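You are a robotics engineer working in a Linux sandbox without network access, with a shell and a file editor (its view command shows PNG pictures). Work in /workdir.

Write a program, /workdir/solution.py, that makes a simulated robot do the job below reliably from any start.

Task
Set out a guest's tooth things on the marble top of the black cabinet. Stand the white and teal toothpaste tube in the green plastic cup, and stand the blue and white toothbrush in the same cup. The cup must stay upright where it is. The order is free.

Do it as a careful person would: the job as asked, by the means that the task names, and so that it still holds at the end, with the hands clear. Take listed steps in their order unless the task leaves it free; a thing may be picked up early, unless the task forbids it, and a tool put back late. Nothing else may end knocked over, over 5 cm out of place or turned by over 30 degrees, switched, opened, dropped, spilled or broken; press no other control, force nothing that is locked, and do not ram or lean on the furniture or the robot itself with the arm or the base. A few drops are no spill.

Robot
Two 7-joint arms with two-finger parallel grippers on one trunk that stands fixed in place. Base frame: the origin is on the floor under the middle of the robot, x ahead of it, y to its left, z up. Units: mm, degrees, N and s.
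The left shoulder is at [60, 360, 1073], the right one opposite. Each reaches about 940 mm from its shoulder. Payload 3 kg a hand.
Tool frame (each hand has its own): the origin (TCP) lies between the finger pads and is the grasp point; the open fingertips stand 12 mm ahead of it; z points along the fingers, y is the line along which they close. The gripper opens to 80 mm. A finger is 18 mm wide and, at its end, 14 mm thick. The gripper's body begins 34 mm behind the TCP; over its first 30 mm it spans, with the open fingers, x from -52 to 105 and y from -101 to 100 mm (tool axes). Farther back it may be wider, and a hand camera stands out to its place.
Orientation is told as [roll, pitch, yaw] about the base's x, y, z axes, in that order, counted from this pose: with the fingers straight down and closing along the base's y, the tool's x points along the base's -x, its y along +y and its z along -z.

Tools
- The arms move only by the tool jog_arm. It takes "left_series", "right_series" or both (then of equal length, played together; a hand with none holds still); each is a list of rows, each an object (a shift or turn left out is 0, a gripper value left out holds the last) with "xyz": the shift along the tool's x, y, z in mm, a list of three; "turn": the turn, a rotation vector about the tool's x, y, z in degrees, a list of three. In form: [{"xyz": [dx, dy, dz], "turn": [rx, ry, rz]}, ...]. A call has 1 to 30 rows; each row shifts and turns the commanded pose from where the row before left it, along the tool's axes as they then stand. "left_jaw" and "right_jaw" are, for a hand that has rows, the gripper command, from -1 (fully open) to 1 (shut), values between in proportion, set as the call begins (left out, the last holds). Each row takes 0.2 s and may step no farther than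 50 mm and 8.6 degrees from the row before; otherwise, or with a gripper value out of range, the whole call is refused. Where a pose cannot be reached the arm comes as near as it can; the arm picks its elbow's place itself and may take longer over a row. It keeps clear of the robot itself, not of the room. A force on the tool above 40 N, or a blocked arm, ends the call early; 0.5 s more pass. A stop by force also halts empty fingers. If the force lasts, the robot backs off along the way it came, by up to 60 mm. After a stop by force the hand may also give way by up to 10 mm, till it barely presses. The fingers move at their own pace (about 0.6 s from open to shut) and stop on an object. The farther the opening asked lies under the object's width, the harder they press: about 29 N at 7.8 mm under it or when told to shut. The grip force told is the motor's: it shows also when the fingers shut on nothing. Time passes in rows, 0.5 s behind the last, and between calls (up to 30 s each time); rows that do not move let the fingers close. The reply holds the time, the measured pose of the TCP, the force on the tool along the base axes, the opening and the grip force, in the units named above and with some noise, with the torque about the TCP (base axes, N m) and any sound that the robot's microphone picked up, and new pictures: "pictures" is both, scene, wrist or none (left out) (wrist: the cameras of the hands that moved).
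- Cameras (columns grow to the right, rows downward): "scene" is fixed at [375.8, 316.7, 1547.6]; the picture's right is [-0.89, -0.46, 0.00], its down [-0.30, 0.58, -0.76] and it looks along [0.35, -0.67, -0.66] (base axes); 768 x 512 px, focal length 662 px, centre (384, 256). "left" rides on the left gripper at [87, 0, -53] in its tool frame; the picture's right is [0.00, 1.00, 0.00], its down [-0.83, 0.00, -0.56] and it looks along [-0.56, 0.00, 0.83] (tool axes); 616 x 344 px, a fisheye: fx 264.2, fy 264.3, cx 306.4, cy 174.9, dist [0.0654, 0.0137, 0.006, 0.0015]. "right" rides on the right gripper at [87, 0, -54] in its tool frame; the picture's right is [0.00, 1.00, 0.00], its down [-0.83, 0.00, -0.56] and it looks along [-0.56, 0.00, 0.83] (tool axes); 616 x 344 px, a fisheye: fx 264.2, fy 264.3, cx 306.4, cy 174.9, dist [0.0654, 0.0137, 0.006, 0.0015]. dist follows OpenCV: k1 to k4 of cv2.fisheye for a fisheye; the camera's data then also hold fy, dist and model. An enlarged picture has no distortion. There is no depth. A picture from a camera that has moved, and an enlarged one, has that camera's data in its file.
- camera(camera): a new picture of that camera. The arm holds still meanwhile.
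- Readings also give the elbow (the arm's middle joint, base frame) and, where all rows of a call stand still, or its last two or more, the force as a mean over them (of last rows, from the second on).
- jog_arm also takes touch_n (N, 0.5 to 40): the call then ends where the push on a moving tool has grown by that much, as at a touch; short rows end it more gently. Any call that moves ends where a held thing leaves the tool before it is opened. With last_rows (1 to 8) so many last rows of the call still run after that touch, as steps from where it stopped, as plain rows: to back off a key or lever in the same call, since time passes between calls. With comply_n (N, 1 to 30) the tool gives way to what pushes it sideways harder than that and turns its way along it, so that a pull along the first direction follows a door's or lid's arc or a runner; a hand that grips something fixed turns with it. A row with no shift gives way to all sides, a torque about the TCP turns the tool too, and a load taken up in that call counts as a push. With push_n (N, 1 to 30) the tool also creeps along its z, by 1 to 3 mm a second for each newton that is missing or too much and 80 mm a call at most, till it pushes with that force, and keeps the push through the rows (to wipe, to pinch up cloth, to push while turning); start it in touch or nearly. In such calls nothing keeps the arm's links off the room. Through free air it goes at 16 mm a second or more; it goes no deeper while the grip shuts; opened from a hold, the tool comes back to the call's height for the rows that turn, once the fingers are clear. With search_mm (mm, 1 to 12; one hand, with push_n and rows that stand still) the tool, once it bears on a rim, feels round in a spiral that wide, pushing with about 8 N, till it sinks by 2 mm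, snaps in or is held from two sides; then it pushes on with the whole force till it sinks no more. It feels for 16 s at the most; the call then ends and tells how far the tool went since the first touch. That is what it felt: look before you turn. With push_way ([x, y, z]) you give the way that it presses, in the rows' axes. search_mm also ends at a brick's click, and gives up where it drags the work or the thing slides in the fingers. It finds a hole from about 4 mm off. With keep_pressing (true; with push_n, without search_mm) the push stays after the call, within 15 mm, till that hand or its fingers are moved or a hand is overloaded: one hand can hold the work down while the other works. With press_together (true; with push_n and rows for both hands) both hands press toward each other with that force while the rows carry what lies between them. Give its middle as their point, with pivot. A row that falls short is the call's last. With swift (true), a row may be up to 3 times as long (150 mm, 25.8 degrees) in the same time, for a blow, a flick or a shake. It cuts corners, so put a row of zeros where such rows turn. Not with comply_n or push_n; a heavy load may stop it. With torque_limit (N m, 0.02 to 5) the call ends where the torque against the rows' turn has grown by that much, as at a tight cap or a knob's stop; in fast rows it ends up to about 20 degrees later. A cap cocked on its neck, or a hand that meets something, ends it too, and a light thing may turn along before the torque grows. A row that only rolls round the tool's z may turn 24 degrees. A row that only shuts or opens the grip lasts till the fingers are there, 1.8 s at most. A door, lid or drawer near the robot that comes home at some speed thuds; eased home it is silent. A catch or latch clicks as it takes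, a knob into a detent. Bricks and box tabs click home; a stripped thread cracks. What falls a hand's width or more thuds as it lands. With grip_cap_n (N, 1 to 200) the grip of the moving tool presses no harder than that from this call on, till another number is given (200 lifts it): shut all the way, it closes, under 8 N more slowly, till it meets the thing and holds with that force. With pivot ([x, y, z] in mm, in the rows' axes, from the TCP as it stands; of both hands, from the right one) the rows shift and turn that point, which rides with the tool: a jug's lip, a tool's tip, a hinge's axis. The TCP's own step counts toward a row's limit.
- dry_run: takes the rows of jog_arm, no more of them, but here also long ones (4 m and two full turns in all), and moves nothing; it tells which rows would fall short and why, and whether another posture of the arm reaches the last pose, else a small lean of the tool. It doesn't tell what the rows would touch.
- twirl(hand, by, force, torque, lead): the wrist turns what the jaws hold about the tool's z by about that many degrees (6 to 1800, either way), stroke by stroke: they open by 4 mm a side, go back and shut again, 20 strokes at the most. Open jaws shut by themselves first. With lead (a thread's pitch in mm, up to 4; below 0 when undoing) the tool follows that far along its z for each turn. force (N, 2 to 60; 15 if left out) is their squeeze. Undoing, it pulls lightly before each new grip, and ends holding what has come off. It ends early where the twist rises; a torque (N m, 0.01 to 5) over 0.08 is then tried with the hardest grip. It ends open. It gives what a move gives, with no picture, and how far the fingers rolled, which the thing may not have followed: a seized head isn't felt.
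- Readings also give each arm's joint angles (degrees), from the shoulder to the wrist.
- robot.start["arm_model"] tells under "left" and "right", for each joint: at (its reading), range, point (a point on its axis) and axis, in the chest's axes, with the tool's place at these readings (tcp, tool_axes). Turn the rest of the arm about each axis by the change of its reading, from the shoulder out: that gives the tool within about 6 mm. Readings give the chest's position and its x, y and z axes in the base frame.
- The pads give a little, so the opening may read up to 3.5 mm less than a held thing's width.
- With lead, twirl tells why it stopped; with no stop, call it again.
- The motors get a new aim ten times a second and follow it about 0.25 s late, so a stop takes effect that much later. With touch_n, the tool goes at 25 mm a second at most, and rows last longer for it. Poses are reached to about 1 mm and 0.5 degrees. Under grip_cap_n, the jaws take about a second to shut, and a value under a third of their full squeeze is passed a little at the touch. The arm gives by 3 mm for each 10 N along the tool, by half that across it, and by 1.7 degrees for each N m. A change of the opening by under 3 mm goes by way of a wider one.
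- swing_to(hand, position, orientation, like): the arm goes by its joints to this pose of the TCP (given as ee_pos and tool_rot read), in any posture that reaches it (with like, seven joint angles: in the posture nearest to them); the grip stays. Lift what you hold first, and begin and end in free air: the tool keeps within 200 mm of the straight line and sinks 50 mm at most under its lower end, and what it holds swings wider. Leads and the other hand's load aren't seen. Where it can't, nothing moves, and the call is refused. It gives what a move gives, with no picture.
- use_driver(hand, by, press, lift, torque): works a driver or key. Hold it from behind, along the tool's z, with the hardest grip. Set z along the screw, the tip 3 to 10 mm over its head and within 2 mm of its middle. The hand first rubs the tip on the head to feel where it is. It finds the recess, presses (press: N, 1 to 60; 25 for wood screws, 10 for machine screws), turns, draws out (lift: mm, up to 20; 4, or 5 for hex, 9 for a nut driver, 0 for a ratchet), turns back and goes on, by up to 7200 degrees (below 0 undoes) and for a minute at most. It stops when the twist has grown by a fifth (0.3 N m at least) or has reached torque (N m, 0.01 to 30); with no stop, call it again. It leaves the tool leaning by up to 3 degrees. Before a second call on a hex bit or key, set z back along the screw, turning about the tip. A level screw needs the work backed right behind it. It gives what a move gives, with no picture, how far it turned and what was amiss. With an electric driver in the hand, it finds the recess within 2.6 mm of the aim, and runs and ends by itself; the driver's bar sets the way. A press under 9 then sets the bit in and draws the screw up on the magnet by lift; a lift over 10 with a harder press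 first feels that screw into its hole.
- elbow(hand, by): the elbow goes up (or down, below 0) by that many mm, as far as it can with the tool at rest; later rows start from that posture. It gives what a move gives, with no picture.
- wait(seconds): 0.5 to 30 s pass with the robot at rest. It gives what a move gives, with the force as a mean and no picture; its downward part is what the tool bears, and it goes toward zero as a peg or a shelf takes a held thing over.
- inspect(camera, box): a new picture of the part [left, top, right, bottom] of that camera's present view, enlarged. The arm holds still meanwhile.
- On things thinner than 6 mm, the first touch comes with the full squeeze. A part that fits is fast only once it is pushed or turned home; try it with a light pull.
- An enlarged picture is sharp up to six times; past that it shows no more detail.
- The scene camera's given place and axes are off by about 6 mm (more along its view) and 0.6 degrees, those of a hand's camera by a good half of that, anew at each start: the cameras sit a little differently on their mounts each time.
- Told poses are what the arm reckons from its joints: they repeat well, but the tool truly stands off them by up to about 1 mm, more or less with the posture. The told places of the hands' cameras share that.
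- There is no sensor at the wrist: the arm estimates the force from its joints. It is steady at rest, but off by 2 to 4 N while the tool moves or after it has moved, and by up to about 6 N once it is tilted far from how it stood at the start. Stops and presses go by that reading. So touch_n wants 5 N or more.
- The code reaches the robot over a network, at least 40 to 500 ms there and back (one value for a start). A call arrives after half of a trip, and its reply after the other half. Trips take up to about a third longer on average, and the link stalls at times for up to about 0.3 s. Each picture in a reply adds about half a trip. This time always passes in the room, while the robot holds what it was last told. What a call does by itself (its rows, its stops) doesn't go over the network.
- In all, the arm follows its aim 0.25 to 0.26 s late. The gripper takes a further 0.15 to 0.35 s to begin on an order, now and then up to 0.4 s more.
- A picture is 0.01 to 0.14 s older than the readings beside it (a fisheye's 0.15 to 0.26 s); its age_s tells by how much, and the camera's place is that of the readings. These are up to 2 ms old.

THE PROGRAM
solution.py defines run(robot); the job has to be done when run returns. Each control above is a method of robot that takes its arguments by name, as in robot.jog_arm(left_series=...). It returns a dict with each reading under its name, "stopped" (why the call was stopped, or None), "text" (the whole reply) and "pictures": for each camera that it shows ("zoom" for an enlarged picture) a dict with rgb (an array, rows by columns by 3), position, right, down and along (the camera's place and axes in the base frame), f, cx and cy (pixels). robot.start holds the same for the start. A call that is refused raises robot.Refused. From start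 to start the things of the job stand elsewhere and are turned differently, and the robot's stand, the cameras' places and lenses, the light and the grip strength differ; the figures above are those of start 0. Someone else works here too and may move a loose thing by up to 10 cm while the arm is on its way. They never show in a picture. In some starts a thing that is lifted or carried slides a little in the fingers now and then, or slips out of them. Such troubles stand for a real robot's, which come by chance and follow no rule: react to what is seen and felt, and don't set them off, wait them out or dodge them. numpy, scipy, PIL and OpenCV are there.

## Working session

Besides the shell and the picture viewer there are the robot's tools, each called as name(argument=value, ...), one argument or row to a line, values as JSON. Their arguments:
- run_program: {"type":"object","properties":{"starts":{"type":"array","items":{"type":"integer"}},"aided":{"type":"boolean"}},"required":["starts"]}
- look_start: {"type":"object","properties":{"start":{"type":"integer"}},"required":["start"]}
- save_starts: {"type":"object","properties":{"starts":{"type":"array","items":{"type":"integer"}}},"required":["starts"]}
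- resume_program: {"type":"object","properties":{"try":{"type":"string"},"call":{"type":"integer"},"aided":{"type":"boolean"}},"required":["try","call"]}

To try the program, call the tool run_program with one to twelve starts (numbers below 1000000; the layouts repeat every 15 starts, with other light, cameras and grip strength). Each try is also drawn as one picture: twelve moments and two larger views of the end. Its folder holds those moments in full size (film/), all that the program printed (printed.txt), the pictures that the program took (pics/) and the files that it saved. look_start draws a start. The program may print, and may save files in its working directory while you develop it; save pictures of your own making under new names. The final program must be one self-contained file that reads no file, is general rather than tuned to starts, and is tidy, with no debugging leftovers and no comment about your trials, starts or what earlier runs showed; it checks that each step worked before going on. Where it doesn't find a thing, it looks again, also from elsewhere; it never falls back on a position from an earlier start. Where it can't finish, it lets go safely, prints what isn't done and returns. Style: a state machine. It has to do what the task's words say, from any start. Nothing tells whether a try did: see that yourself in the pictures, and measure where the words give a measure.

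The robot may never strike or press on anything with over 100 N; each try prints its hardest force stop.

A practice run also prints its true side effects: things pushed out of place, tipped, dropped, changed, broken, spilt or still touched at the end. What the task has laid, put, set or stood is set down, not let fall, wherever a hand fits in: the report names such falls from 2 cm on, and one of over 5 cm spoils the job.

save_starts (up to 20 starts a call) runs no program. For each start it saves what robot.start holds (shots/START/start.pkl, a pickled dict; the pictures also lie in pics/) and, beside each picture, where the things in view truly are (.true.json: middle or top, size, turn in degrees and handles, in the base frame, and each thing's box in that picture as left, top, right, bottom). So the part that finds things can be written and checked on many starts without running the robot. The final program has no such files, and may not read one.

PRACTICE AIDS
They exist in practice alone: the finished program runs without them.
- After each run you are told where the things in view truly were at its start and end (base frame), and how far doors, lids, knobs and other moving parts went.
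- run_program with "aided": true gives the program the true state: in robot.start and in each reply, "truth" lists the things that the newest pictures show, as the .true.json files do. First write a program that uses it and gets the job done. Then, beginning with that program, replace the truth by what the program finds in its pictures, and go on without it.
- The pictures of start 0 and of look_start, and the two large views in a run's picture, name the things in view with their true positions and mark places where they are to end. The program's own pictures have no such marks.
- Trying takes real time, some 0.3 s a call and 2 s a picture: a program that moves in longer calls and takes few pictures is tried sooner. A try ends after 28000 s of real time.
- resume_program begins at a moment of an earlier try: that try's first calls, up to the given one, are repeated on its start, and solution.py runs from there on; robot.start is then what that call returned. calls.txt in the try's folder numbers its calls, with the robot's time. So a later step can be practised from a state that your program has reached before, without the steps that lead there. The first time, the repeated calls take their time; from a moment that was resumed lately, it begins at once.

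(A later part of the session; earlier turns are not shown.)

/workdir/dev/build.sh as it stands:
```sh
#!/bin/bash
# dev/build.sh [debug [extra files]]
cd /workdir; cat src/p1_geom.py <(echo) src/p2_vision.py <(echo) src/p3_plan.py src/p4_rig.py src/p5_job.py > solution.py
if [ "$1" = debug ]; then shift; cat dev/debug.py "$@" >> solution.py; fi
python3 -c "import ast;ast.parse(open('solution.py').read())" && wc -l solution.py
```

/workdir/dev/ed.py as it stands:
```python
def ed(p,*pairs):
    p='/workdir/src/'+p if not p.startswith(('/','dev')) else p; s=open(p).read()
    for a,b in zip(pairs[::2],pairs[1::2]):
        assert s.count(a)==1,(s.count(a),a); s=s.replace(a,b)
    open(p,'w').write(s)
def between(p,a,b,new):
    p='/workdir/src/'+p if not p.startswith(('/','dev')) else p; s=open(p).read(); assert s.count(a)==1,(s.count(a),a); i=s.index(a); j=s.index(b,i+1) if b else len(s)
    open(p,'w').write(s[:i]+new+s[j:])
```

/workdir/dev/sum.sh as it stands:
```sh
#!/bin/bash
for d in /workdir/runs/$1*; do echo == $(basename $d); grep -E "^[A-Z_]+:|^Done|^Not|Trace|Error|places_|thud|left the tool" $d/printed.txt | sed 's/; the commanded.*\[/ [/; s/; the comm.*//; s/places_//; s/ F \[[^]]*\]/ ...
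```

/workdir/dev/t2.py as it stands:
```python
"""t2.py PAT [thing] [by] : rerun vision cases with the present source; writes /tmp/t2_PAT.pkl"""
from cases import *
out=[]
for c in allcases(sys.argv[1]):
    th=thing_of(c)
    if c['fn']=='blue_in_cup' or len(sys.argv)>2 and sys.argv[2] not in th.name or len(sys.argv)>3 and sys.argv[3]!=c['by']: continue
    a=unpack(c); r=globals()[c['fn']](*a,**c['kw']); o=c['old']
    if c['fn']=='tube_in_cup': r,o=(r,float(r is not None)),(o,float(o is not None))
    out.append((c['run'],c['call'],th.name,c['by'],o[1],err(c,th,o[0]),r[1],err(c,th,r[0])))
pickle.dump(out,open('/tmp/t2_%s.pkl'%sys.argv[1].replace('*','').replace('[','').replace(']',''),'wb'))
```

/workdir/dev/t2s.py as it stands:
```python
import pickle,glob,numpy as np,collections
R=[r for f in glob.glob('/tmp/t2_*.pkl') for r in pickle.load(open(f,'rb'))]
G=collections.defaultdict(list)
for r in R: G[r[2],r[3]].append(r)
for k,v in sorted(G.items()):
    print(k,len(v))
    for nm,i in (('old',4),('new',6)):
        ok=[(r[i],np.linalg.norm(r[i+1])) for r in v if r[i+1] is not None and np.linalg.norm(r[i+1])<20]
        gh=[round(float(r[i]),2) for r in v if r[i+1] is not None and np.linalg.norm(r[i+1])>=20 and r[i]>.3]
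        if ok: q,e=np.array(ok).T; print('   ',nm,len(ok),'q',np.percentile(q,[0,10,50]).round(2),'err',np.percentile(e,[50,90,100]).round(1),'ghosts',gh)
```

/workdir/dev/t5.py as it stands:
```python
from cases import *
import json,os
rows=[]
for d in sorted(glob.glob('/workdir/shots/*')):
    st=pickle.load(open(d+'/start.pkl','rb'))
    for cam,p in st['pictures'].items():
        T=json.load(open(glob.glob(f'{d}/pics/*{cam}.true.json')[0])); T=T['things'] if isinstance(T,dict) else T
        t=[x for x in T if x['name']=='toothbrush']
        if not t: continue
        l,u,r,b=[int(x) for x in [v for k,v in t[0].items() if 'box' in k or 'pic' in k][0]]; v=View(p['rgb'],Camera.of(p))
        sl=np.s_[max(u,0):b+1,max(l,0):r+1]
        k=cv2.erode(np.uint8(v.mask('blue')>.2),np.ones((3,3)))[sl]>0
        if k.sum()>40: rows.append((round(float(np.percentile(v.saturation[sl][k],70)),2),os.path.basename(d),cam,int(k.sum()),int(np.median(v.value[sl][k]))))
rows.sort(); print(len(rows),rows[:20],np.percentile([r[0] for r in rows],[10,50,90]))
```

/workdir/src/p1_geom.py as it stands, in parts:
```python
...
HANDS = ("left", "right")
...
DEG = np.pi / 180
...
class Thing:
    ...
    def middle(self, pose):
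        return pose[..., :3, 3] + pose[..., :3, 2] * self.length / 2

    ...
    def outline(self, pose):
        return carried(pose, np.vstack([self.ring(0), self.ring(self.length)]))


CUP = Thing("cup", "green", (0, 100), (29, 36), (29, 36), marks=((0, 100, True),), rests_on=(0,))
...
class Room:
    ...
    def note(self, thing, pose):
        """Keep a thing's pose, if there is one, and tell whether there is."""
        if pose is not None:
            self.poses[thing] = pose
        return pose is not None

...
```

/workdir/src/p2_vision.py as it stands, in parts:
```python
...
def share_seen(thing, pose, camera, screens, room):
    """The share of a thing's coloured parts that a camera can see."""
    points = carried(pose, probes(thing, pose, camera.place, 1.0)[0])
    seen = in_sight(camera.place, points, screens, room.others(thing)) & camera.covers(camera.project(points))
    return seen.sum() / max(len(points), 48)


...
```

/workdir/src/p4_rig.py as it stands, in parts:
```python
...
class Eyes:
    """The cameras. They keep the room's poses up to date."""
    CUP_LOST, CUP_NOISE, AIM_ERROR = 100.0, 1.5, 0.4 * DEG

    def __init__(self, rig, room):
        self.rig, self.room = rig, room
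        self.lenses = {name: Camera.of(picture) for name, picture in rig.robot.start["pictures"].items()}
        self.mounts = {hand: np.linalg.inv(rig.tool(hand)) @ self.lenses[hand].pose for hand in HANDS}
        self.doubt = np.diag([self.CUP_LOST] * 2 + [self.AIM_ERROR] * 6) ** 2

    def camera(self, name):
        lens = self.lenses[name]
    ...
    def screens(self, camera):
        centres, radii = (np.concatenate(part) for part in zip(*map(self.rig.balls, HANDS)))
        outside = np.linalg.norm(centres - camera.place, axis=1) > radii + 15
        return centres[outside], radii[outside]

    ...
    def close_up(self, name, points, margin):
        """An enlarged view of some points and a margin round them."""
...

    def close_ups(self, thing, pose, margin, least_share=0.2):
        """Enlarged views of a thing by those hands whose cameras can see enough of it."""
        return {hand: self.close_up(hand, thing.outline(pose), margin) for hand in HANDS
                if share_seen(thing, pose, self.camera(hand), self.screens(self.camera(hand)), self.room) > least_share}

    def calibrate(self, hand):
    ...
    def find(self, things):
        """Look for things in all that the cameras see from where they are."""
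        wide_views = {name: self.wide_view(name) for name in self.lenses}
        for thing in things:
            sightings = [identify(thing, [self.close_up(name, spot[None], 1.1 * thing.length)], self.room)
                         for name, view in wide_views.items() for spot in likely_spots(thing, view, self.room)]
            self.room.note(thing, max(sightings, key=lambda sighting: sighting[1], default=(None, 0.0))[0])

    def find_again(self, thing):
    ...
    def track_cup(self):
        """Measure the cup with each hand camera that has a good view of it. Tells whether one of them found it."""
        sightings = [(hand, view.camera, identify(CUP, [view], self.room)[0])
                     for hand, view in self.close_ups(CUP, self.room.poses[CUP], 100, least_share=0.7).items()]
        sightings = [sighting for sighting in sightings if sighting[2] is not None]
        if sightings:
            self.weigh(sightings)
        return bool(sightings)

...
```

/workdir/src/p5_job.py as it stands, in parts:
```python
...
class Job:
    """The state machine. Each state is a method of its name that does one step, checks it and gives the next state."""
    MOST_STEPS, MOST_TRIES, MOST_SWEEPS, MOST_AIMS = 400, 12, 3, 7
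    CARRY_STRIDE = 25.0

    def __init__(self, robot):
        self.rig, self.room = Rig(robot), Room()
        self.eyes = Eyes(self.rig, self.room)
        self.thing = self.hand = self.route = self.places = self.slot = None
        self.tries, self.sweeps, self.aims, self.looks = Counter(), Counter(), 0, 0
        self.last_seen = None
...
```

```bash
cd /workdir/dev; sed -i "s/if x\['name'\]=='toothbrush'\]/if x['name']=='toothbrush' and 'box' in x]/" t5.py; python3 t5.py
```

```text
145 [(0.46, '125', 'scene', 75, 160), (0.46, '140', 'scene', 91, 163), (0.47, '155', 'right', 80, 113), (0.49, '11', 'scene', 56, 178), (0.49, '12', 'scene', 117, 159), (0.49, '127', 'scene', 194, 183), (0.49, '142', 'scene', 166, 182), (0.5, '120', 'right', 46, 166), (0.5, '131', 'scene', 337, 184), (0.5, '14', 'scene', 433, 162), (0.5, '140', 'right', 88, 110), (0.5, '148', 'scene', 154, 155), (0.5, '159', 'right', 46, 100), (0.5, '8', 'scene', 433, 202), (0.51, '125', 'right', 81, 124), (0.51, '129', 'scene', 67, 114), (0.51, '130', 'scene', 261, 176), (0.51, '132', 'right', 145, 165), (0.51, '149', 'scene', 405, 143), (0.51, '157', 'scene', 185, 172)] [0.51  0.54  0.576]
```

```bash
cd /workdir; cat > /tmp/e.py <<'E'
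import sys; sys.path.insert(0,'/workdir/dev')
from ed import *
ed('p4_rig.py',"    CUP_LOST, CUP_NOISE, AIM_ERROR = 100.0, 1.5, 0.4 * DEG\n","    CUP_LOST, CUP_NOISE, CUP_WITHIN = 100.0, 1.5, 640.0\n",
"[self.AIM_ERROR]","[AIM_ERROR]",
'''    def close_ups(self, thing, pose, margin, least_share=0.2):
        """Enlarged views of a thing by those hands whose cameras can see enough of it."""
        return {hand: self.close_up(hand, thing.outline(pose), margin) for hand in HANDS
                if share_seen(thing, pose, self.camera(hand), self.screens(self.camera(hand)), self.room) > least_share}
''','''    def close_ups(self, thing, pose, margin, least_share=0.2, within=np.inf):
        """Enlarged views of a thing by those hands whose cameras are near enough and can see enough of it."""
        return {hand: self.close_up(hand, thing.outline(pose), margin)
                for hand, camera in zip(HANDS, map(self.camera, HANDS))
                if np.linalg.norm(thing.middle(pose) - camera.place) < within
                and share_seen(thing, pose, camera, self.screens(camera), self.room) > least_share}
''',
'''        """Look for things in all that the cameras see from where they are."""''','''        """Look for things in all that the cameras see from where they are. The pose with the most support wins."""''',
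'''            self.room.note(thing, max(sightings, key=lambda sighting: sighting[1], default=(None, 0.0))[0])
''','''            sightings = [sighting for sighting in sightings if sighting[0] is not None]
            if sightings:
                poses, qualities = map(np.array, zip(*sightings))
                agreement = np.exp(-cdist(thing.middle(poses), thing.middle(poses)) / 20)
                self.room.poses[thing] = poses[np.argmax(agreement @ qualities ** 3)]
''',
'''self.close_ups(CUP, self.room.poses[CUP], 100, least_share=0.7).items()]''','''self.close_ups(CUP, self.room.poses[CUP], 100, 0.7, self.CUP_WITHIN).items()]''')
E
python3 /tmp/e.py; dev/sum.sh 010_ ; dev/sum.sh 009_
```

```text
== 010_start10
    right in_cup cost 1.3 width 10.5 level 140 grip [-0. -0. 56.] place [-0. -0. -0.] watch [  1. 303. 321.]
    left in_cup cost 5.4 width 8.0 level 140 grip [   0.   -0. -115.] place [-90.  -0. -90.] watch [-380.    1.  370.]
Done: the toothpaste tube and the toothbrush stand in the cup.
== 010_start11
    right in_cup cost 1.4 width 10.5 level 140 grip [ -1. -10.  -5.] place [ -0. -10.  -0.] watch [  1. 305. 320.]
    left in_cup cost 5.0 width 8.0 level 140 grip [  0.  -0. -53.] place [-90.  -0. -90.] watch [-383.    0.  365.]
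Done: the toothpaste tube and the toothbrush stand in the cup.
== 010_start12
    right in_cup cost 2.8 width 10.5 level 140 grip [-0. -0.  5.] place [-0. -0. -0.] watch [  1. 303. 320.]
APPROACH: the toothpaste tube is no longer where it was
    right in_cup cost 7.3 width 53.3 level 139 grip [ 0. -0. 90.] place [ 98.  -0. -90.] watch [-203.   54.  330.]
APPROACH: the toothpaste tube is no longer where it was
    right in_cup cost 7.4 width 53.3 level 139 grip [ 0. -0. 89.] place [ 98.  -0. -90.] watch [-200.   54.  330.]
APPROACH: the toothpaste tube is no longer where it was
    left in_cup cost 2.7 width 8.0 level 140 grip [  0.  -0. -38.] place [ -87.   23. -105.] watch [-329. -191.  369.]
Not done: the cup does not show the toothpaste tube.
== 010_start13
    right in_cup cost 2.5 width 10.5 level 140 grip [ 0.  0. 64.] place [ 0.  0. -0.] watch [ -1. 305. 319.]
    left in_cup cost 5.7 width 8.0 level 140 grip [   0.   -0. -175.] place [-90.  -0. -90.] watch [-258.   -1.  379.]
Done: the toothpaste tube and the toothbrush stand in the cup.
== 010_start14
    right in_cup cost 1.8 width 10.5 level 140 grip [ -6.  -8. -35.] place [ -0. -10.   0.] watch [ -2. 305. 322.]
    left in_cup cost 7.3 width 8.0 level 140 grip [  0.  -0. -77.] place [-90.  -0. -90.] watch [-305.   -0.  320.]
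GRIP: the toothbrush is not between the fingers
    left in_cup cost 7.5 width 8.0 level 140 grip [  0.  -0. -89.] place [-90.  -0. -90.] watch [-334.   -0.  266.]
Done: the toothpaste tube and the toothbrush stand in the cup.
== 010_start2
    left in_cup cost 6.9 width 8.4 level 147 grip [-32. -24. -54.] place [-10. -39. -15.] watch [ -79. -295.  322.]
    #43 left [756.4, -83.4, 1102.6] o 0.0 g 23.1 stopped in row 15 (left hand): the held thing left the tool
CARRY: the fingers are empty
    right in_cup cost 10.6 width 53.3 level 140 grip [ -5.  -9. 150.] place [88. -0. 90.] watch [-107.  402.  298.]
    #81 right [716.7, -5.3, 1121.7] o 0.0 g 25.2 stopped in row 24 (right hand): the held thing left the tool ['heard: thud']
CARRY: the fingers are empty
    right in_cup cost 3.4 width 8.4 level 147 grip [ 18. -24.  37.] place [ -0. -30.  -0.] watch [-87. 322. 265.]
    #116 right [756.9, 19.5, 1073.6] o 0.0 g 26.1 stopped in row 7 (right hand): the held thing left the tool
CARRY: the fingers are empty
    right in_cup cost 3.4 width 8.4 level 147 grip [ 18. -24.  36.] place [ -0. -30.  -0.] watch [-86. 322. 264.]
    #154 right [757.9, 15.7, 1075.6] o 0.0 g 25.7 stopped in row 7 (right hand): the held thing left the tool
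CARRY: the fingers are empty
    right in_cup cost 3.4 width 8.4 level 147 grip [ 17. -25.  34.] place [ -0. -30.   0.] watch [-86. 323. 266.]
    #192 right [758.2, 16.7, 1079.9] o 0.0 g 26.1 stopped in row 8 (right hand): the held thing left the tool
CARRY: the fingers are empty
    right in_cup cost 3.4 width 8.4 level 147 grip [ 18. -24.  37.] place [ -0. -30.  -0.] watch [-86. 322. 265.]
    left in_cup cost 6.8 width 8.0 level 140 grip [ 0. -0. 78.] place [-87. -23. -75.] watch [-293.  -79.  319.]
Done: the toothpaste tube and the toothbrush stand in the cup.
== 010_start6
    right in_cup cost 1.5 width 10.5 level 140 grip [  0.  -0. 110.] place [ -0.  -0. 180.] watch [  3. 304. 320.]
    left in_cup cost 6.5 width 8.0 level 140 grip [ 0. -0. 45.] place [-90.  -0. -90.] watch [-305.   -1.  322.]
APPROACH: the toothbrush is no longer where it was
    left in_cup cost 6.1 width 8.0 level 140 grip [ 0. -0. 38.] place [-90.  -0. -90.] watch [-305.   -0.  320.]
Done: the toothpaste tube and the toothbrush stand in the cup.
== 010_start7
    right in_cup cost 2.3 width 10.5 level 140 grip [ 9. -5. 60.] place [ -0. -10.  -0.] watch [  2. 305. 324.]
    left in_cup cost 6.2 width 8.0 level 141 grip [  8.   5. -57.] place [-80.   0. -90.] watch [-458. -122.  428.]
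GRIP: the toothbrush is not between the fingers
    left in_cup cost 6.0 width 8.0 level 141 grip [  8.   5. -58.] place [-80.  -0. -90.] watch [-403. -109.  299.]
Done: the toothpaste tube and the toothbrush stand in the cup.
== 010_start8
    right in_cup cost 2.5 width 10.5 level 140 grip [  9. -18.  27.] place [  0. -20.  -0.] watch [-106.  402.  298.]
    left in_cup cost 9.9 width 8.0 level 140 grip [ 0. -0.  5.] place [-87. -23. -75.] watch [-329. -192.  369.]
Done: the toothpaste tube and the toothbrush stand in the cup.
== 010_start9
    right in_cup cost 2.0 width 10.5 level 140 grip [ -2. -10. -12.] place [ -0. -10.  -0.] watch [ -0. 304. 320.]
    left in_cup cost 4.3 width 8.0 level 140 grip [   0.   -0. -153.] place [-90.  -0. -90.] watch [-303.    1.  319.]
GRIP: the toothbrush is not between the fingers
    left in_cup cost 4.4 width 8.0 level 140 grip [   0.   -0. -139.] place [-90.  -0. -90.] watch [-306.    1.  321.]
Done: the toothpaste tube and the toothbrush stand in the cup.
== 009_start1
    right in_cup cost 1.7 width 10.5 level 140 grip [-0. -0. 46.] place [ 0.  0. -0.] watch [ -1. 304. 318.]
    left in_cup cost 6.3 width 8.0 level 129 grip [-10.  -2.  99.] place [-80.  -0. -90.] watch [-305.    0.  320.]
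Done: the toothpaste tube and the toothbrush stand in the cup.
== 009_start2
    right in_cup cost 3.2 width 8.4 level 147 grip [ 24.  18. 127.] place [  0. -30.   0.] watch [-89. 321. 265.]
    #35 right [654.9, -102.9, 1128.0] o 0.0 stopped in row 8 (right hand): the held thing left the tool
CARRY: the fingers are empty
    right in_cup cost 3.2 width 8.4 level 147 grip [ 24.  19. 128.] place [  0. -30.   0.] watch [-86. 321. 264.]
    left in_cup cost 4.3 width 8.0 level 129 grip [-10.   2.  78.] place [-77. -21. -75.] watch [-292.  -78.  321.]
    #105 left [672.2, 478.1, 998.4] o 0.0 stopped in row 8 (left hand): the held thing left the tool
CARRY: the fingers are empty
    left in_cup cost 4.2 width 8.0 level 129 grip [-10.   2.  79.] place [-77. -21. -75.] watch [-295.  -78.  319.]
APPROACH: the toothbrush is no longer where it was
    left in_cup cost 4.0 width 8.0 level 140 grip [-0.  0. 78.] place [-87. -23. -75.] watch [-295.  -79.  319.]
    #158 left [666.4, 581.1, 1000.9] o 0.0 stopped in row 9 (left hand): the held thing left the tool
CARRY: the fingers are empty
    left in_cup cost 15.6 width 8.0 level 139 grip [10. -3. 75.] place [-97. -26. -75.] watch [-296.  -78.  319.]
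    #195 left [678.8, 609.5, 1002.8] o 0.0 stopped in row 10 (left hand): the held thing left the tool
CARRY: the fingers are empty
    left in_cup cost 16.8 width 8.0 level 139 grip [10. -2. 76.] place [-97. -26. -75.] watch [-296.  -79.  322.]
    #232 left [763.5, 260.4, 1074.0] o 0.0 stopped in row 30 (left hand): the held thing left the tool
CARRY: the fingers are empty
    left in_cup cost 7.3 width 8.0 level 129 grip [  5.   9. -32.] place [-77. -21. -75.] watch [-294.  -79.  321.]
Done: the toothpaste tube and the toothbrush stand in the cup.
== 009_start3
    right in_cup cost 2.2 width 10.5 level 140 grip [ -0.   0. -14.] place [ 0.  0. -0.] watch [ -1. 304. 321.]
    left in_cup cost 4.9 width 8.0 level 140 grip [   0.   -0. -108.] place [-90.  -0. -90.] watch [-334.    0.  265.]
Done: the toothpaste tube and the toothbrush stand in the cup.
== 009_start4
    right in_cup cost 3.4 width 8.4 level 147 grip [  7. -29.  13.] place [  8. -29.  15.] watch [-76. 295. 321.]
    left in_cup cost 4.7 width 8.0 level 140 grip [   0.   -0. -101.] place [-87. -23. -75.] watch [-322.  -86.  264.]
APPROACH: the toothbrush is no longer where it was
    left in_cup cost 4.7 width 8.0 level 140 grip [   0.   -0. -101.] place [-87. -23. -75.] watch [-296.  -78.  320.]
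    #81 left [696.0, 413.4, 1004.0] o 0.0 stopped in row 8 (left hand): the held thing left the tool
CARRY: the fingers are empty
    left in_cup cost 4.8 width 8.0 level 140 grip [  0.  -0. -98.] place [-87. -23. -75.] watch [-250.  -68.  380.]
Done: the toothpaste tube and the toothbrush stand in the cup.
== 009_start5
    right in_cup cost 2.3 width 10.5 level 140 grip [18. -8. 66.] place [ -0. -20.   0.] watch [ -3. 331. 265.]
    #35 right [708.1, -318.9, 1119.2] o 0.0 stopped in row 13 (right hand): the held thing left the tool ['heard: thud']
CARRY: the fingers are empty
    right in_cup cost 6.8 width 51.7 level 128 grip [ 1. -8.  5.] place [ 90.   0. -90.] watch [-366.  100.  368.]
    left in_cup cost 7.0 width 8.0 level 128 grip [ -0.  -0. -45.] place [-90.   0.  90.] watch [-237.  -64.  285.]
APPROACH: the toothbrush is no longer where it was
    left in_cup cost 7.0 width 8.0 level 128 grip [ -0.  -0. -43.] place [-90.  -0.  90.] watch [-295.  -79.  321.]
    #123 left [712.4, 102.3, 1058.5] o 0.0 stopped in row 25 (left hand): the held thing left the tool
CARRY: the fingers are empty
    left in_cup cost 5.5 width 8.0 level 141 grip [   4.   -9. -155.] place [-80.  -0. -90.] watch [-369.  -98.  368.]
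Done: the toothpaste tube and the toothbrush stand in the cup.
== 009_start6
    right in_cup cost 5.2 width 53.3 level 140 grip [  3.  -8. 199.] place [90. -0. 90.] watch [-269.  271.  364.]
APPROACH: the toothpaste tube is no longer where it was
    left in_cup cost 1.5 width 10.5 level 140 grip [ -9.  -3. -70.] place [  0. -10.   0.] watch [  -2. -418.  298.]
    left in_cup cost 4.7 width 8.0 level 140 grip [-0.  0. 46.] place [-90.  -0. -90.] watch [-305.    0.  320.]
Done: the toothpaste tube and the toothbrush stand in the cup.
== 009_start7
    right in_cup cost 2.0 width 10.5 level 140 grip [ 17. -10.  60.] place [ -0. -20.  -0.] watch [ -1. 305. 320.]
    #30 right [647.2, -78.3, 1118.8] o 0.0 stopped in row 10 (right hand): the held thing left the tool
CARRY: the fingers are empty
    left in_cup cost 6.0 width 53.3 level 142 grip [   8.  -16. -153.] place [-80.   0. -90.] watch [ -78. -294.  322.]
    #63 left [482.3, -145.1, 1001.3] o 0.0 stopped in row 8 (left hand): the held thing left the tool
CARRY: the fingers are empty
    left in_cup cost 6.0 width 53.3 level 142 grip [   8.  -16. -152.] place [-80.  -0. -90.] watch [ -81. -296.  321.]
    #97 left [592.5, -100.1, 1062.3] o 3.7 stopped in row 18 (left hand): the held thing left the tool
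CARRY: the left hand did not arrive (stopped in row 18 (left hand): the held thing left the tool
RECOVER: the fingers are empty
Not done: the cup does not show the toothpaste tube or the toothbrush.
```

```bash
cd /workdir; grep -vE "identify|KF" runs/010_start2/printed.txt | cut -c1-200 | head -150
```

```text
SURVEY  #0 t=0.0 cpu=0
    edge 560.0 wall 737.0 {'left': array([ 92.5,  -1.4, -60.3]), 'right': array([ 90.2,   0.8, -56.1])}
SEARCH  #5 t=4.3 cpu=1
CHECK  #22 t=4.3 cpu=4
LOCATE  #26 t=16.6 cpu=5
PLAN  #30 t=20.6 cpu=6
    left places_in_cup cost 6.9 width 8.4 level 147 grip [-32. -24. -54.] place [-10. -39. -15.] watch [ -79. -295.  322.]
APPROACH  #33 t=25.1 cpu=9
    #34 left [545.7, 6.2, 1171.2] o 38.5 g 0.0 F [-1.1, -0.4, -0.6]  
    #37 fit q 0.48 [0.21, 0.62] n [24, 48] moved 2.8 toothpaste tube [ 654.1 -105.3  942.5] yaw 125 slope 90.0 | err [ 2.1 -1.3  0.5] tyaw -56.0 ttilt 0
GRIP  #38 t=30.3 cpu=9
    #41 fit q 0.40 [0.28, 0.52] n [48, 48] moved 1.3 toothpaste tube [ 653.1 -104.5  942.5] yaw 124 slope 90.0 | err [ 1.1 -0.5  0.5] tyaw -56.0 ttilt 0
    #42 left [654.7, -105.1, 1007.9] o 10.1 g 33.1 F [-0.4, -0.9, 0.6]  
CARRY  #42 t=35.4 cpu=9
    #43 left [756.4, -83.4, 1102.6] o 0.0 g 23.1 F [0.4, 0.3, 0.1] stopped in row 15 (left hand): the held thing left the tool; the commanded pose is now the 
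CARRY: the fingers are empty
RECOVER  #43 t=38.8 cpu=9
    #44 left [756.5, -83.1, 1102.3] o 16.1 g 0.0 F [0.2, 0.5, 1.0]  
    true ([833.0, -47.0, 910.0], 18.0, 0) ([668.0, 2.0, 871.0], 60.0, 96) ([656.0, 461.0, 868.0], 78.0, 0)
CHECK  #45 t=42.0 cpu=9
    #52 fit q 0.00 [0.0, 0.0] n [24, 24] moved 0.0 toothpaste tube [833.5 -47.1 946.5] yaw 62 slope 90.0 | err [165.5 -49.1  75.5] tyaw 60.0 ttilt 96
    #52 fit q 0.00 [0.0, 0.0] n [24, 0] moved 0.0 toothpaste tube [833.5 -47.1 946.5] yaw -148 slope 90.0 | err [165.5 -49.1  75.5] tyaw 60.0 ttilt 96
SEARCH  #52 t=48.7 cpu=10
CHECK  #60 t=48.7 cpu=12
LOCATE  #64 t=56.4 cpu=12
PLAN  #68 t=60.7 cpu=14
    right places_in_cup cost 10.6 width 53.3 level 140 grip [ -5.  -9. 150.] place [88. -0. 90.] watch [-107.  402.  298.]
APPROACH  #71 t=67.3 cpu=16
    #74 fit q 0.78 [0.84, 0.72] n [48, 40] moved 1.4 toothpaste tube [668.1   2.8 873. ] yaw -120 slope -8.0 | err [0.1 0.8 2. ] tyaw 60.0 ttilt 96
GRIP  #75 t=73.6 cpu=17
    #77 right [616.9, 32.6, 873.7] o 79.9 g 0.0 F [0.8, 2.1, 0.1] stopped in row 10 (right hand): the force on the tool changed by as much as was asked; the 
    #79 fit q 0.55 [0.68, 0.35] n [37, 24] moved 2.7 toothpaste tube [668.4   5.4 873. ] yaw -118 slope -8.0 | err [0.4 3.4 2. ] tyaw 60.0 ttilt 96
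    #80 right [616.9, 32.6, 873.7] o 53.5 g 32.8 F [0.7, 1.8, -0.6]  
CARRY  #80 t=81.9 cpu=17
    #81 right [716.7, -5.3, 1121.7] o 0.0 g 25.2 F [0.6, -0.4, 1.8] stopped in row 24 (right hand): the held thing left the tool; the commanded pose is now th ['heard: thud']
CARRY: the fingers are empty
RECOVER  #81 t=87.3 cpu=17
    #82 right [716.4, -5.0, 1121.0] o 16.1 g 0.1 F [0.9, -0.7, 0.9]  
    true ([833.0, -47.0, 910.0], 18.0, 0) ([740.0, 27.0, 942.0], 36.0, 0) ([656.0, 461.0, 868.0], 78.0, 0)
CHECK  #82 t=88.5 cpu=17
    #89 fit q 0.00 [0.0, 0.0] n [24, 24] moved 0.0 toothpaste tube [832.9 -46.7 946.5] yaw 62 slope 90.0 | err [ 92.9 -73.7   4.5] tyaw 36.0 ttilt 0
    #89 fit q 0.00 [0.0, 0.0] n [0, 24] moved 0.0 toothpaste tube [832.9 -46.7 946.5] yaw 122 slope 90.0 | err [ 92.9 -73.7   4.5] tyaw 36.0 ttilt 0
SEARCH  #89 t=97.0 cpu=18
CHECK  #97 t=97.0 cpu=20
LOCATE  #100 t=104.6 cpu=20
PLAN  #104 t=108.0 cpu=21
    right places_in_cup cost 3.4 width 8.4 level 147 grip [ 18. -24.  37.] place [ -0. -30.  -0.] watch [-87. 322. 265.]
APPROACH  #107 t=114.5 cpu=24
    #108 right [662.1, -106.3, 1173.9] o 38.7 g 0.1 F [0.6, 0.6, 0.9]  
    #110 fit q 0.71 [0.71] n [48] moved 1.7 toothpaste tube [739.4  27.2 942.5] yaw -145 slope 90.0 | err [-0.6  0.2  0.5] tyaw 36.0 ttilt 0
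GRIP  #111 t=120.1 cpu=24
    #114 fit q 0.52 [0.74, 0.31] n [48, 48] moved 0.6 toothpaste tube [739.6  27.8 942.5] yaw -145 slope 90.0 | err [-0.4  0.8  0.5] tyaw 36.0 ttilt 0
    #115 right [740.5, 26.6, 1005.9] o 10.3 g 32.8 F [1.5, -0.1, 0.9]  
CARRY  #115 t=125.2 cpu=24
    #116 right [756.9, 19.5, 1073.6] o 0.0 g 26.1 F [-0.2, 2.1, 0.1] stopped in row 7 (right hand): the held thing left the tool; the commanded pose is now the 
CARRY: the fingers are empty
RECOVER  #116 t=127.2 cpu=24
    #117 right [756.7, 19.4, 1073.9] o 16.1 g 0.0 F [0.1, 1.9, 0.7]  
    true ([833.0, -47.0, 910.0], 18.0, 0) ([733.0, 27.0, 942.0], 36.0, 0) ([656.0, 461.0, 868.0], 78.0, 0)
CHECK  #118 t=130.2 cpu=24
    #125 fit q 0.00 [0.0, 0.0] n [24, 24] moved 0.0 toothpaste tube [833.2 -46.7 946.5] yaw 62 slope 90.0 | err [100.2 -73.7   4.5] tyaw 36.0 ttilt 0
    #125 fit q 0.00 [0.0, 0.0] n [0, 24] moved 0.0 toothpaste tube [833.2 -46.7 946.5] yaw 122 slope 90.0 | err [100.2 -73.7   4.5] tyaw 36.0 ttilt 0
SEARCH  #125 t=135.3 cpu=26
CHECK  #133 t=135.3 cpu=27
LOCATE  #137 t=142.9 cpu=28
PLAN  #141 t=146.8 cpu=29
    right places_in_cup cost 3.4 width 8.4 level 147 grip [ 18. -24.  36.] place [ -0. -30.  -0.] watch [-86. 322. 264.]
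APPROACH  #144 t=152.7 cpu=31
    #145 right [655.6, -105.6, 1173.6] o 38.7 g 0.1 F [0.4, 0.9, 0.4]  
    #148 fit q 0.53 [0.73, 0.19] n [48, 28] moved 1.6 toothpaste tube [733.5  26.5 942.5] yaw -144 slope 90.0 | err [ 0.5 -0.5  0.5] tyaw 36.0 ttilt 0
GRIP  #149 t=158.0 cpu=31
    #152 fit q 0.52 [0.74, 0.31] n [48, 48] moved 1.0 toothpaste tube [733.6  27.5 942.5] yaw -145 slope 90.0 | err [0.6 0.5 0.5] tyaw 36.0 ttilt 0
    #153 right [733.7, 26.4, 1006.3] o 10.3 g 33.1 F [0.9, 0.2, 0.5]  
CARRY  #153 t=163.1 cpu=32
    #154 right [757.9, 15.7, 1075.6] o 0.0 g 25.7 F [0.0, 0.9, 0.1] stopped in row 7 (right hand): the held thing left the tool; the commanded pose is now the 
CARRY: the fingers are empty
RECOVER  #154 t=165.1 cpu=32
    #155 right [758.0, 15.3, 1075.8] o 16.1 g 0.1 F [-0.1, 0.8, -0.1]  
    true ([833.0, -47.0, 910.0], 18.0, 0) ([725.0, 31.0, 942.0], 34.0, 0) ([656.0, 461.0, 868.0], 78.0, 0)
CHECK  #156 t=168.3 cpu=32
    #163 fit q 0.00 [0.0, 0.0] n [24, 24] moved 0.0 toothpaste tube [833.  -47.  946.5] yaw 62 slope 90.0 | err [108.  -78.    4.5] tyaw 34.0 ttilt 0
    #163 fit q 0.00 [0.0, 0.0] n [0, 24] moved 0.0 toothpaste tube [833.  -47.  946.5] yaw 122 slope 90.0 | err [108.  -78.    4.5] tyaw 34.0 ttilt 0
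SEARCH  #163 t=173.4 cpu=33
CHECK  #171 t=173.4 cpu=35
LOCATE  #175 t=180.9 cpu=35
PLAN  #179 t=184.8 cpu=36
    right places_in_cup cost 3.4 width 8.4 level 147 grip [ 17. -25.  34.] place [ -0. -30.   0.] watch [-86. 323. 266.]
APPROACH  #182 t=190.8 cpu=39
    #183 right [646.2, -102.6, 1173.6] o 38.7 g 0.1 F [0.5, 1.5, -0.5]  
    #186 fit q 0.72 [0.73, 0.3] n [48, 4] moved 1.8 toothpaste tube [724.5  30.6 942.5] yaw -146 slope 90.0 | err [-0.5 -0.4  0.5] tyaw 34.0 ttilt 0
GRIP  #187 t=196.6 cpu=39
    #190 fit q 0.52 [0.73, 0.32] n [48, 48] moved 0.7 toothpaste tube [724.8  31.3 942.5] yaw -147 slope 90.0 | err [-0.2  0.3  0.5] tyaw 34.0 ttilt 0
    #191 right [724.6, 30.2, 1007.4] o 10.1 g 32.7 F [1.4, 1.3, -0.1]  
CARRY  #191 t=201.6 cpu=39
    #192 right [758.2, 16.7, 1079.9] o 0.0 g 26.1 F [0.1, 0.6, -0.1] stopped in row 8 (right hand): the held thing left the tool; the commanded pose is now the 
CARRY: the fingers are empty
RECOVER  #192 t=203.7 cpu=39
    #193 right [758.3, 16.8, 1079.9] o 16.1 g 0.0 F [0.2, 0.8, -0.4]  
    true ([833.0, -47.0, 910.0], 18.0, 0) ([723.0, 32.0, 942.0], 36.0, 0) ([656.0, 461.0, 868.0], 78.0, 0)
CHECK  #194 t=206.9 cpu=39
    #201 fit q 0.00 [0.0, 0.0] n [24, 24] moved 0.0 toothpaste tube [833.  -46.8 946.5] yaw 62 slope 90.0 | err [110.  -78.8   4.5] tyaw 36.0 ttilt 0
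    #201 fit q 0.00 [0.0, 0.0] n [0, 24] moved 0.0 toothpaste tube [833.  -46.8 946.5] yaw 122 slope 90.0 | err [110.  -78.8   4.5] tyaw 36.0 ttilt 0
SEARCH  #201 t=211.9 cpu=40
CHECK  #209 t=211.9 cpu=42
LOCATE  #213 t=219.5 cpu=42
PLAN  #217 t=224.0 cpu=43
    right places_in_cup cost 3.4 width 8.4 level 147 grip [ 18. -24.  37.] place [ -0. -30.  -0.] watch [-86. 322. 265.]
APPROACH  #220 t=230.0 cpu=46
    #221 right [645.0, -100.4, 1173.9] o 38.5 g 0.2 F [0.2, 0.2, 1.0]  
    #224 fit q 0.74 [0.76, 0.26] n [48, 4] moved 1.6 toothpaste tube [723.6  32.5 942.5] yaw -145 slope 90.0 | err [0.6 0.5 0.5] tyaw 36.0 ttilt 0
GRIP  #225 t=237.5 cpu=46
    #228 fit q 0.53 [0.74, 0.33] n [48, 48] moved 0.8 toothpaste tube [723.3  31.8 942.5] yaw -145 slope 90.0 | err [ 0.3 -0.2  0.5] tyaw 36.0 ttilt 0
    #229 right [723.0, 33.4, 1007.2] o 10.1 g 33.1 F [-0.3, 1.8, 0.5]  
CARRY  #229 t=242.7 cpu=46
    true ([833.0, -47.0, 910.0], 18.0, 0) ([774.0, -9.0, 1055.0], 0.0, 1) ([656.0, 461.0, 868.0], 78.0, 0)
AIM  #230 t=245.5 cpu=46
    #232 fit q 0.55 [0.8, 0.34] n [41, 48] moved 7.2 toothpaste tube [ 773.5   -8.3 1053.5] yaw 180 slope 89.6 | err [-0.5 -0.3 -0.5] tyaw 0.0 ttilt 1
AIM  #234 t=248.0 cpu=46
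    #236 fit q 0.56 [0.73, 0.42] n [41, 48] moved 0.5 toothpaste tube [ 833.1  -52.2 1060.7] yaw -180 slope 89.6 | err [ 0.1  0.8 -1.3] tyaw 0.0 ttilt 0
LOWER  #237 t=248.0 cpu=47
    #239 right [831.5, -52.6, 1022.5] o 7.5 g 32.2 F [1.2, 1.7, 1.0] stopped in row 7 (right hand): the force on the tool changed by as much as was asked; the  
    true ([833.0, -47.0, 910.0], 18.0, 0) ([832.0, -53.0, 946.0], 0.0, 0) ([656.0, 461.0, 868.0], 78.0, 0)
RELEASE  #239 t=255.8 cpu=47
    #240 right [831.5, -52.6, 1022.5] o 23.3 g 0.1 F [1.0, 1.7, 0.7]  
    true ([833.0, -47.0, 910.0], 18.0, 0) ([832.0, -53.0, 946.0], 0.0, 0) ([656.0, 461.0, 868.0], 78.0, 0)
CHECK  #242 t=260.0 cpu=47
    #249 fit q 0.49 [0.26, 0.73] n [24, 24] moved 2.0 toothpaste tube [830.  -52.7 951.2] yaw -180 slope 88.4 | err [-2.   0.3  5.2] tyaw 0.0 ttilt 0
    #249 fit q 0.49 [0.26, 0.73] n [24, 24] moved 2.0 toothpaste tube [830.  -52.7 951.2] yaw -180 slope 88.4 | err [-2.   0.3  5.2] tyaw 0.0 ttilt 0
LOCATE  #249 t=266.1 cpu=48
PLAN  #253 t=273.0 cpu=49
    left places_in_cup cost 6.8 width 8.0 level 140 grip [ 0. -0. 78.] place [-87. -23. -75.] watch [-293.  -79.  319.]
APPROACH  #256 t=279.1 cpu=51
    #257 left [541.6, 502.6, 1108.7] o 37.6 g 0.0 F [-0.5, 0.9, 0.3]  
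    #260 fit q 0.81 [0.87, 0.77] n [56, 80] moved 2.6 toothbrush [655.7 461.4 865. ] yaw 77 slope 0.0 | err [-0.3  0.4 -3. ] tyaw 78.0 ttilt 0
GRIP  #261 t=286.9 cpu=51
    #263 left [666.6, 504.8, 872.4] o 37.6 g 0.1 F [0.0, 0.5, 1.0] stopped in row 11 (left hand): the force on the tool changed by as much as was asked; the  
    #265 fit q 0.73 [0.82, 0.66] n [56, 80] moved 1.1 toothbrush [656.5 462.1 865. ] yaw 77 slope 0.0 | err [ 0.5  1.1 -3. ] tyaw 78.0 ttilt 0
    #266 left [666.6, 504.7, 872.4] o 7.7 g 33.0 F [0.0, 0.8, 1.3]  
CARRY  #266 t=294.5 cpu=51
    true ([833.0, -47.0, 910.0], 18.0, 0) ([832.0, -53.0, 946.0], 0.0, 0) ([832.0, 50.0, 1072.0], -7.0, 90)
AIM  #268 t=303.8 cpu=51
    #270 fit q 0.88 [0.9, 0.86] n [56, 80] moved 1.5 toothbrush [ 832.1   48.3 1071.4] yaw 15 slope 89.4 | err [ 0.1 -1.7  0.4] tyaw -1.0 ttilt 90
AIM  #272 t=307.2 cpu=52
    #274 fit q 0.88 [0.9, 0.86] n [60, 80] moved 1.2 toothbrush [ 832.2  -27.4 1072.4] yaw 15 slope 90.0 | err [ 0.2 -2.4  0.4] tyaw 71.0 ttilt 91
LOWER  #275 t=307.2 cpu=52
    #277 left [829.8, -22.5, 1004.1] o 7.9 g 32.7 F [-0.2, -0.4, 2.5] stopped in row 13 (left hand): the force on the tool changed by as much as was asked; the  
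    true ([833.0, -47.0, 910.0], 18.0, 0) ([832.0, -54.0, 946.0], 0.0, 0) ([831.0, -26.0, 959.0], 61.0, 90)
RELEASE  #277 t=317.1 cpu=52
    #278 left [829.8, -22.5, 1004.0] o 24.0 g 0.1 F [-0.7, 0.4, 2.0]  
    true ([833.0, -47.0, 910.0], 18.0, 0) ([832.0, -54.0, 946.0], 0.0, 0) ([856.0, -37.0, 952.0], -21.0, 79)
```

```bash
cd /workdir; sed -i 's/MOST_STEPS, MOST_TRIES, MOST_SWEEPS, MOST_AIMS = 400, 12, 3, 7/MOST_STEPS, MOST_TRIES, MOST_SWEEPS, MOST_AIMS = 400, 15, 3, 7/' src/p5_job.py; dev/build.sh debug
```

```text
1483 solution.py
```

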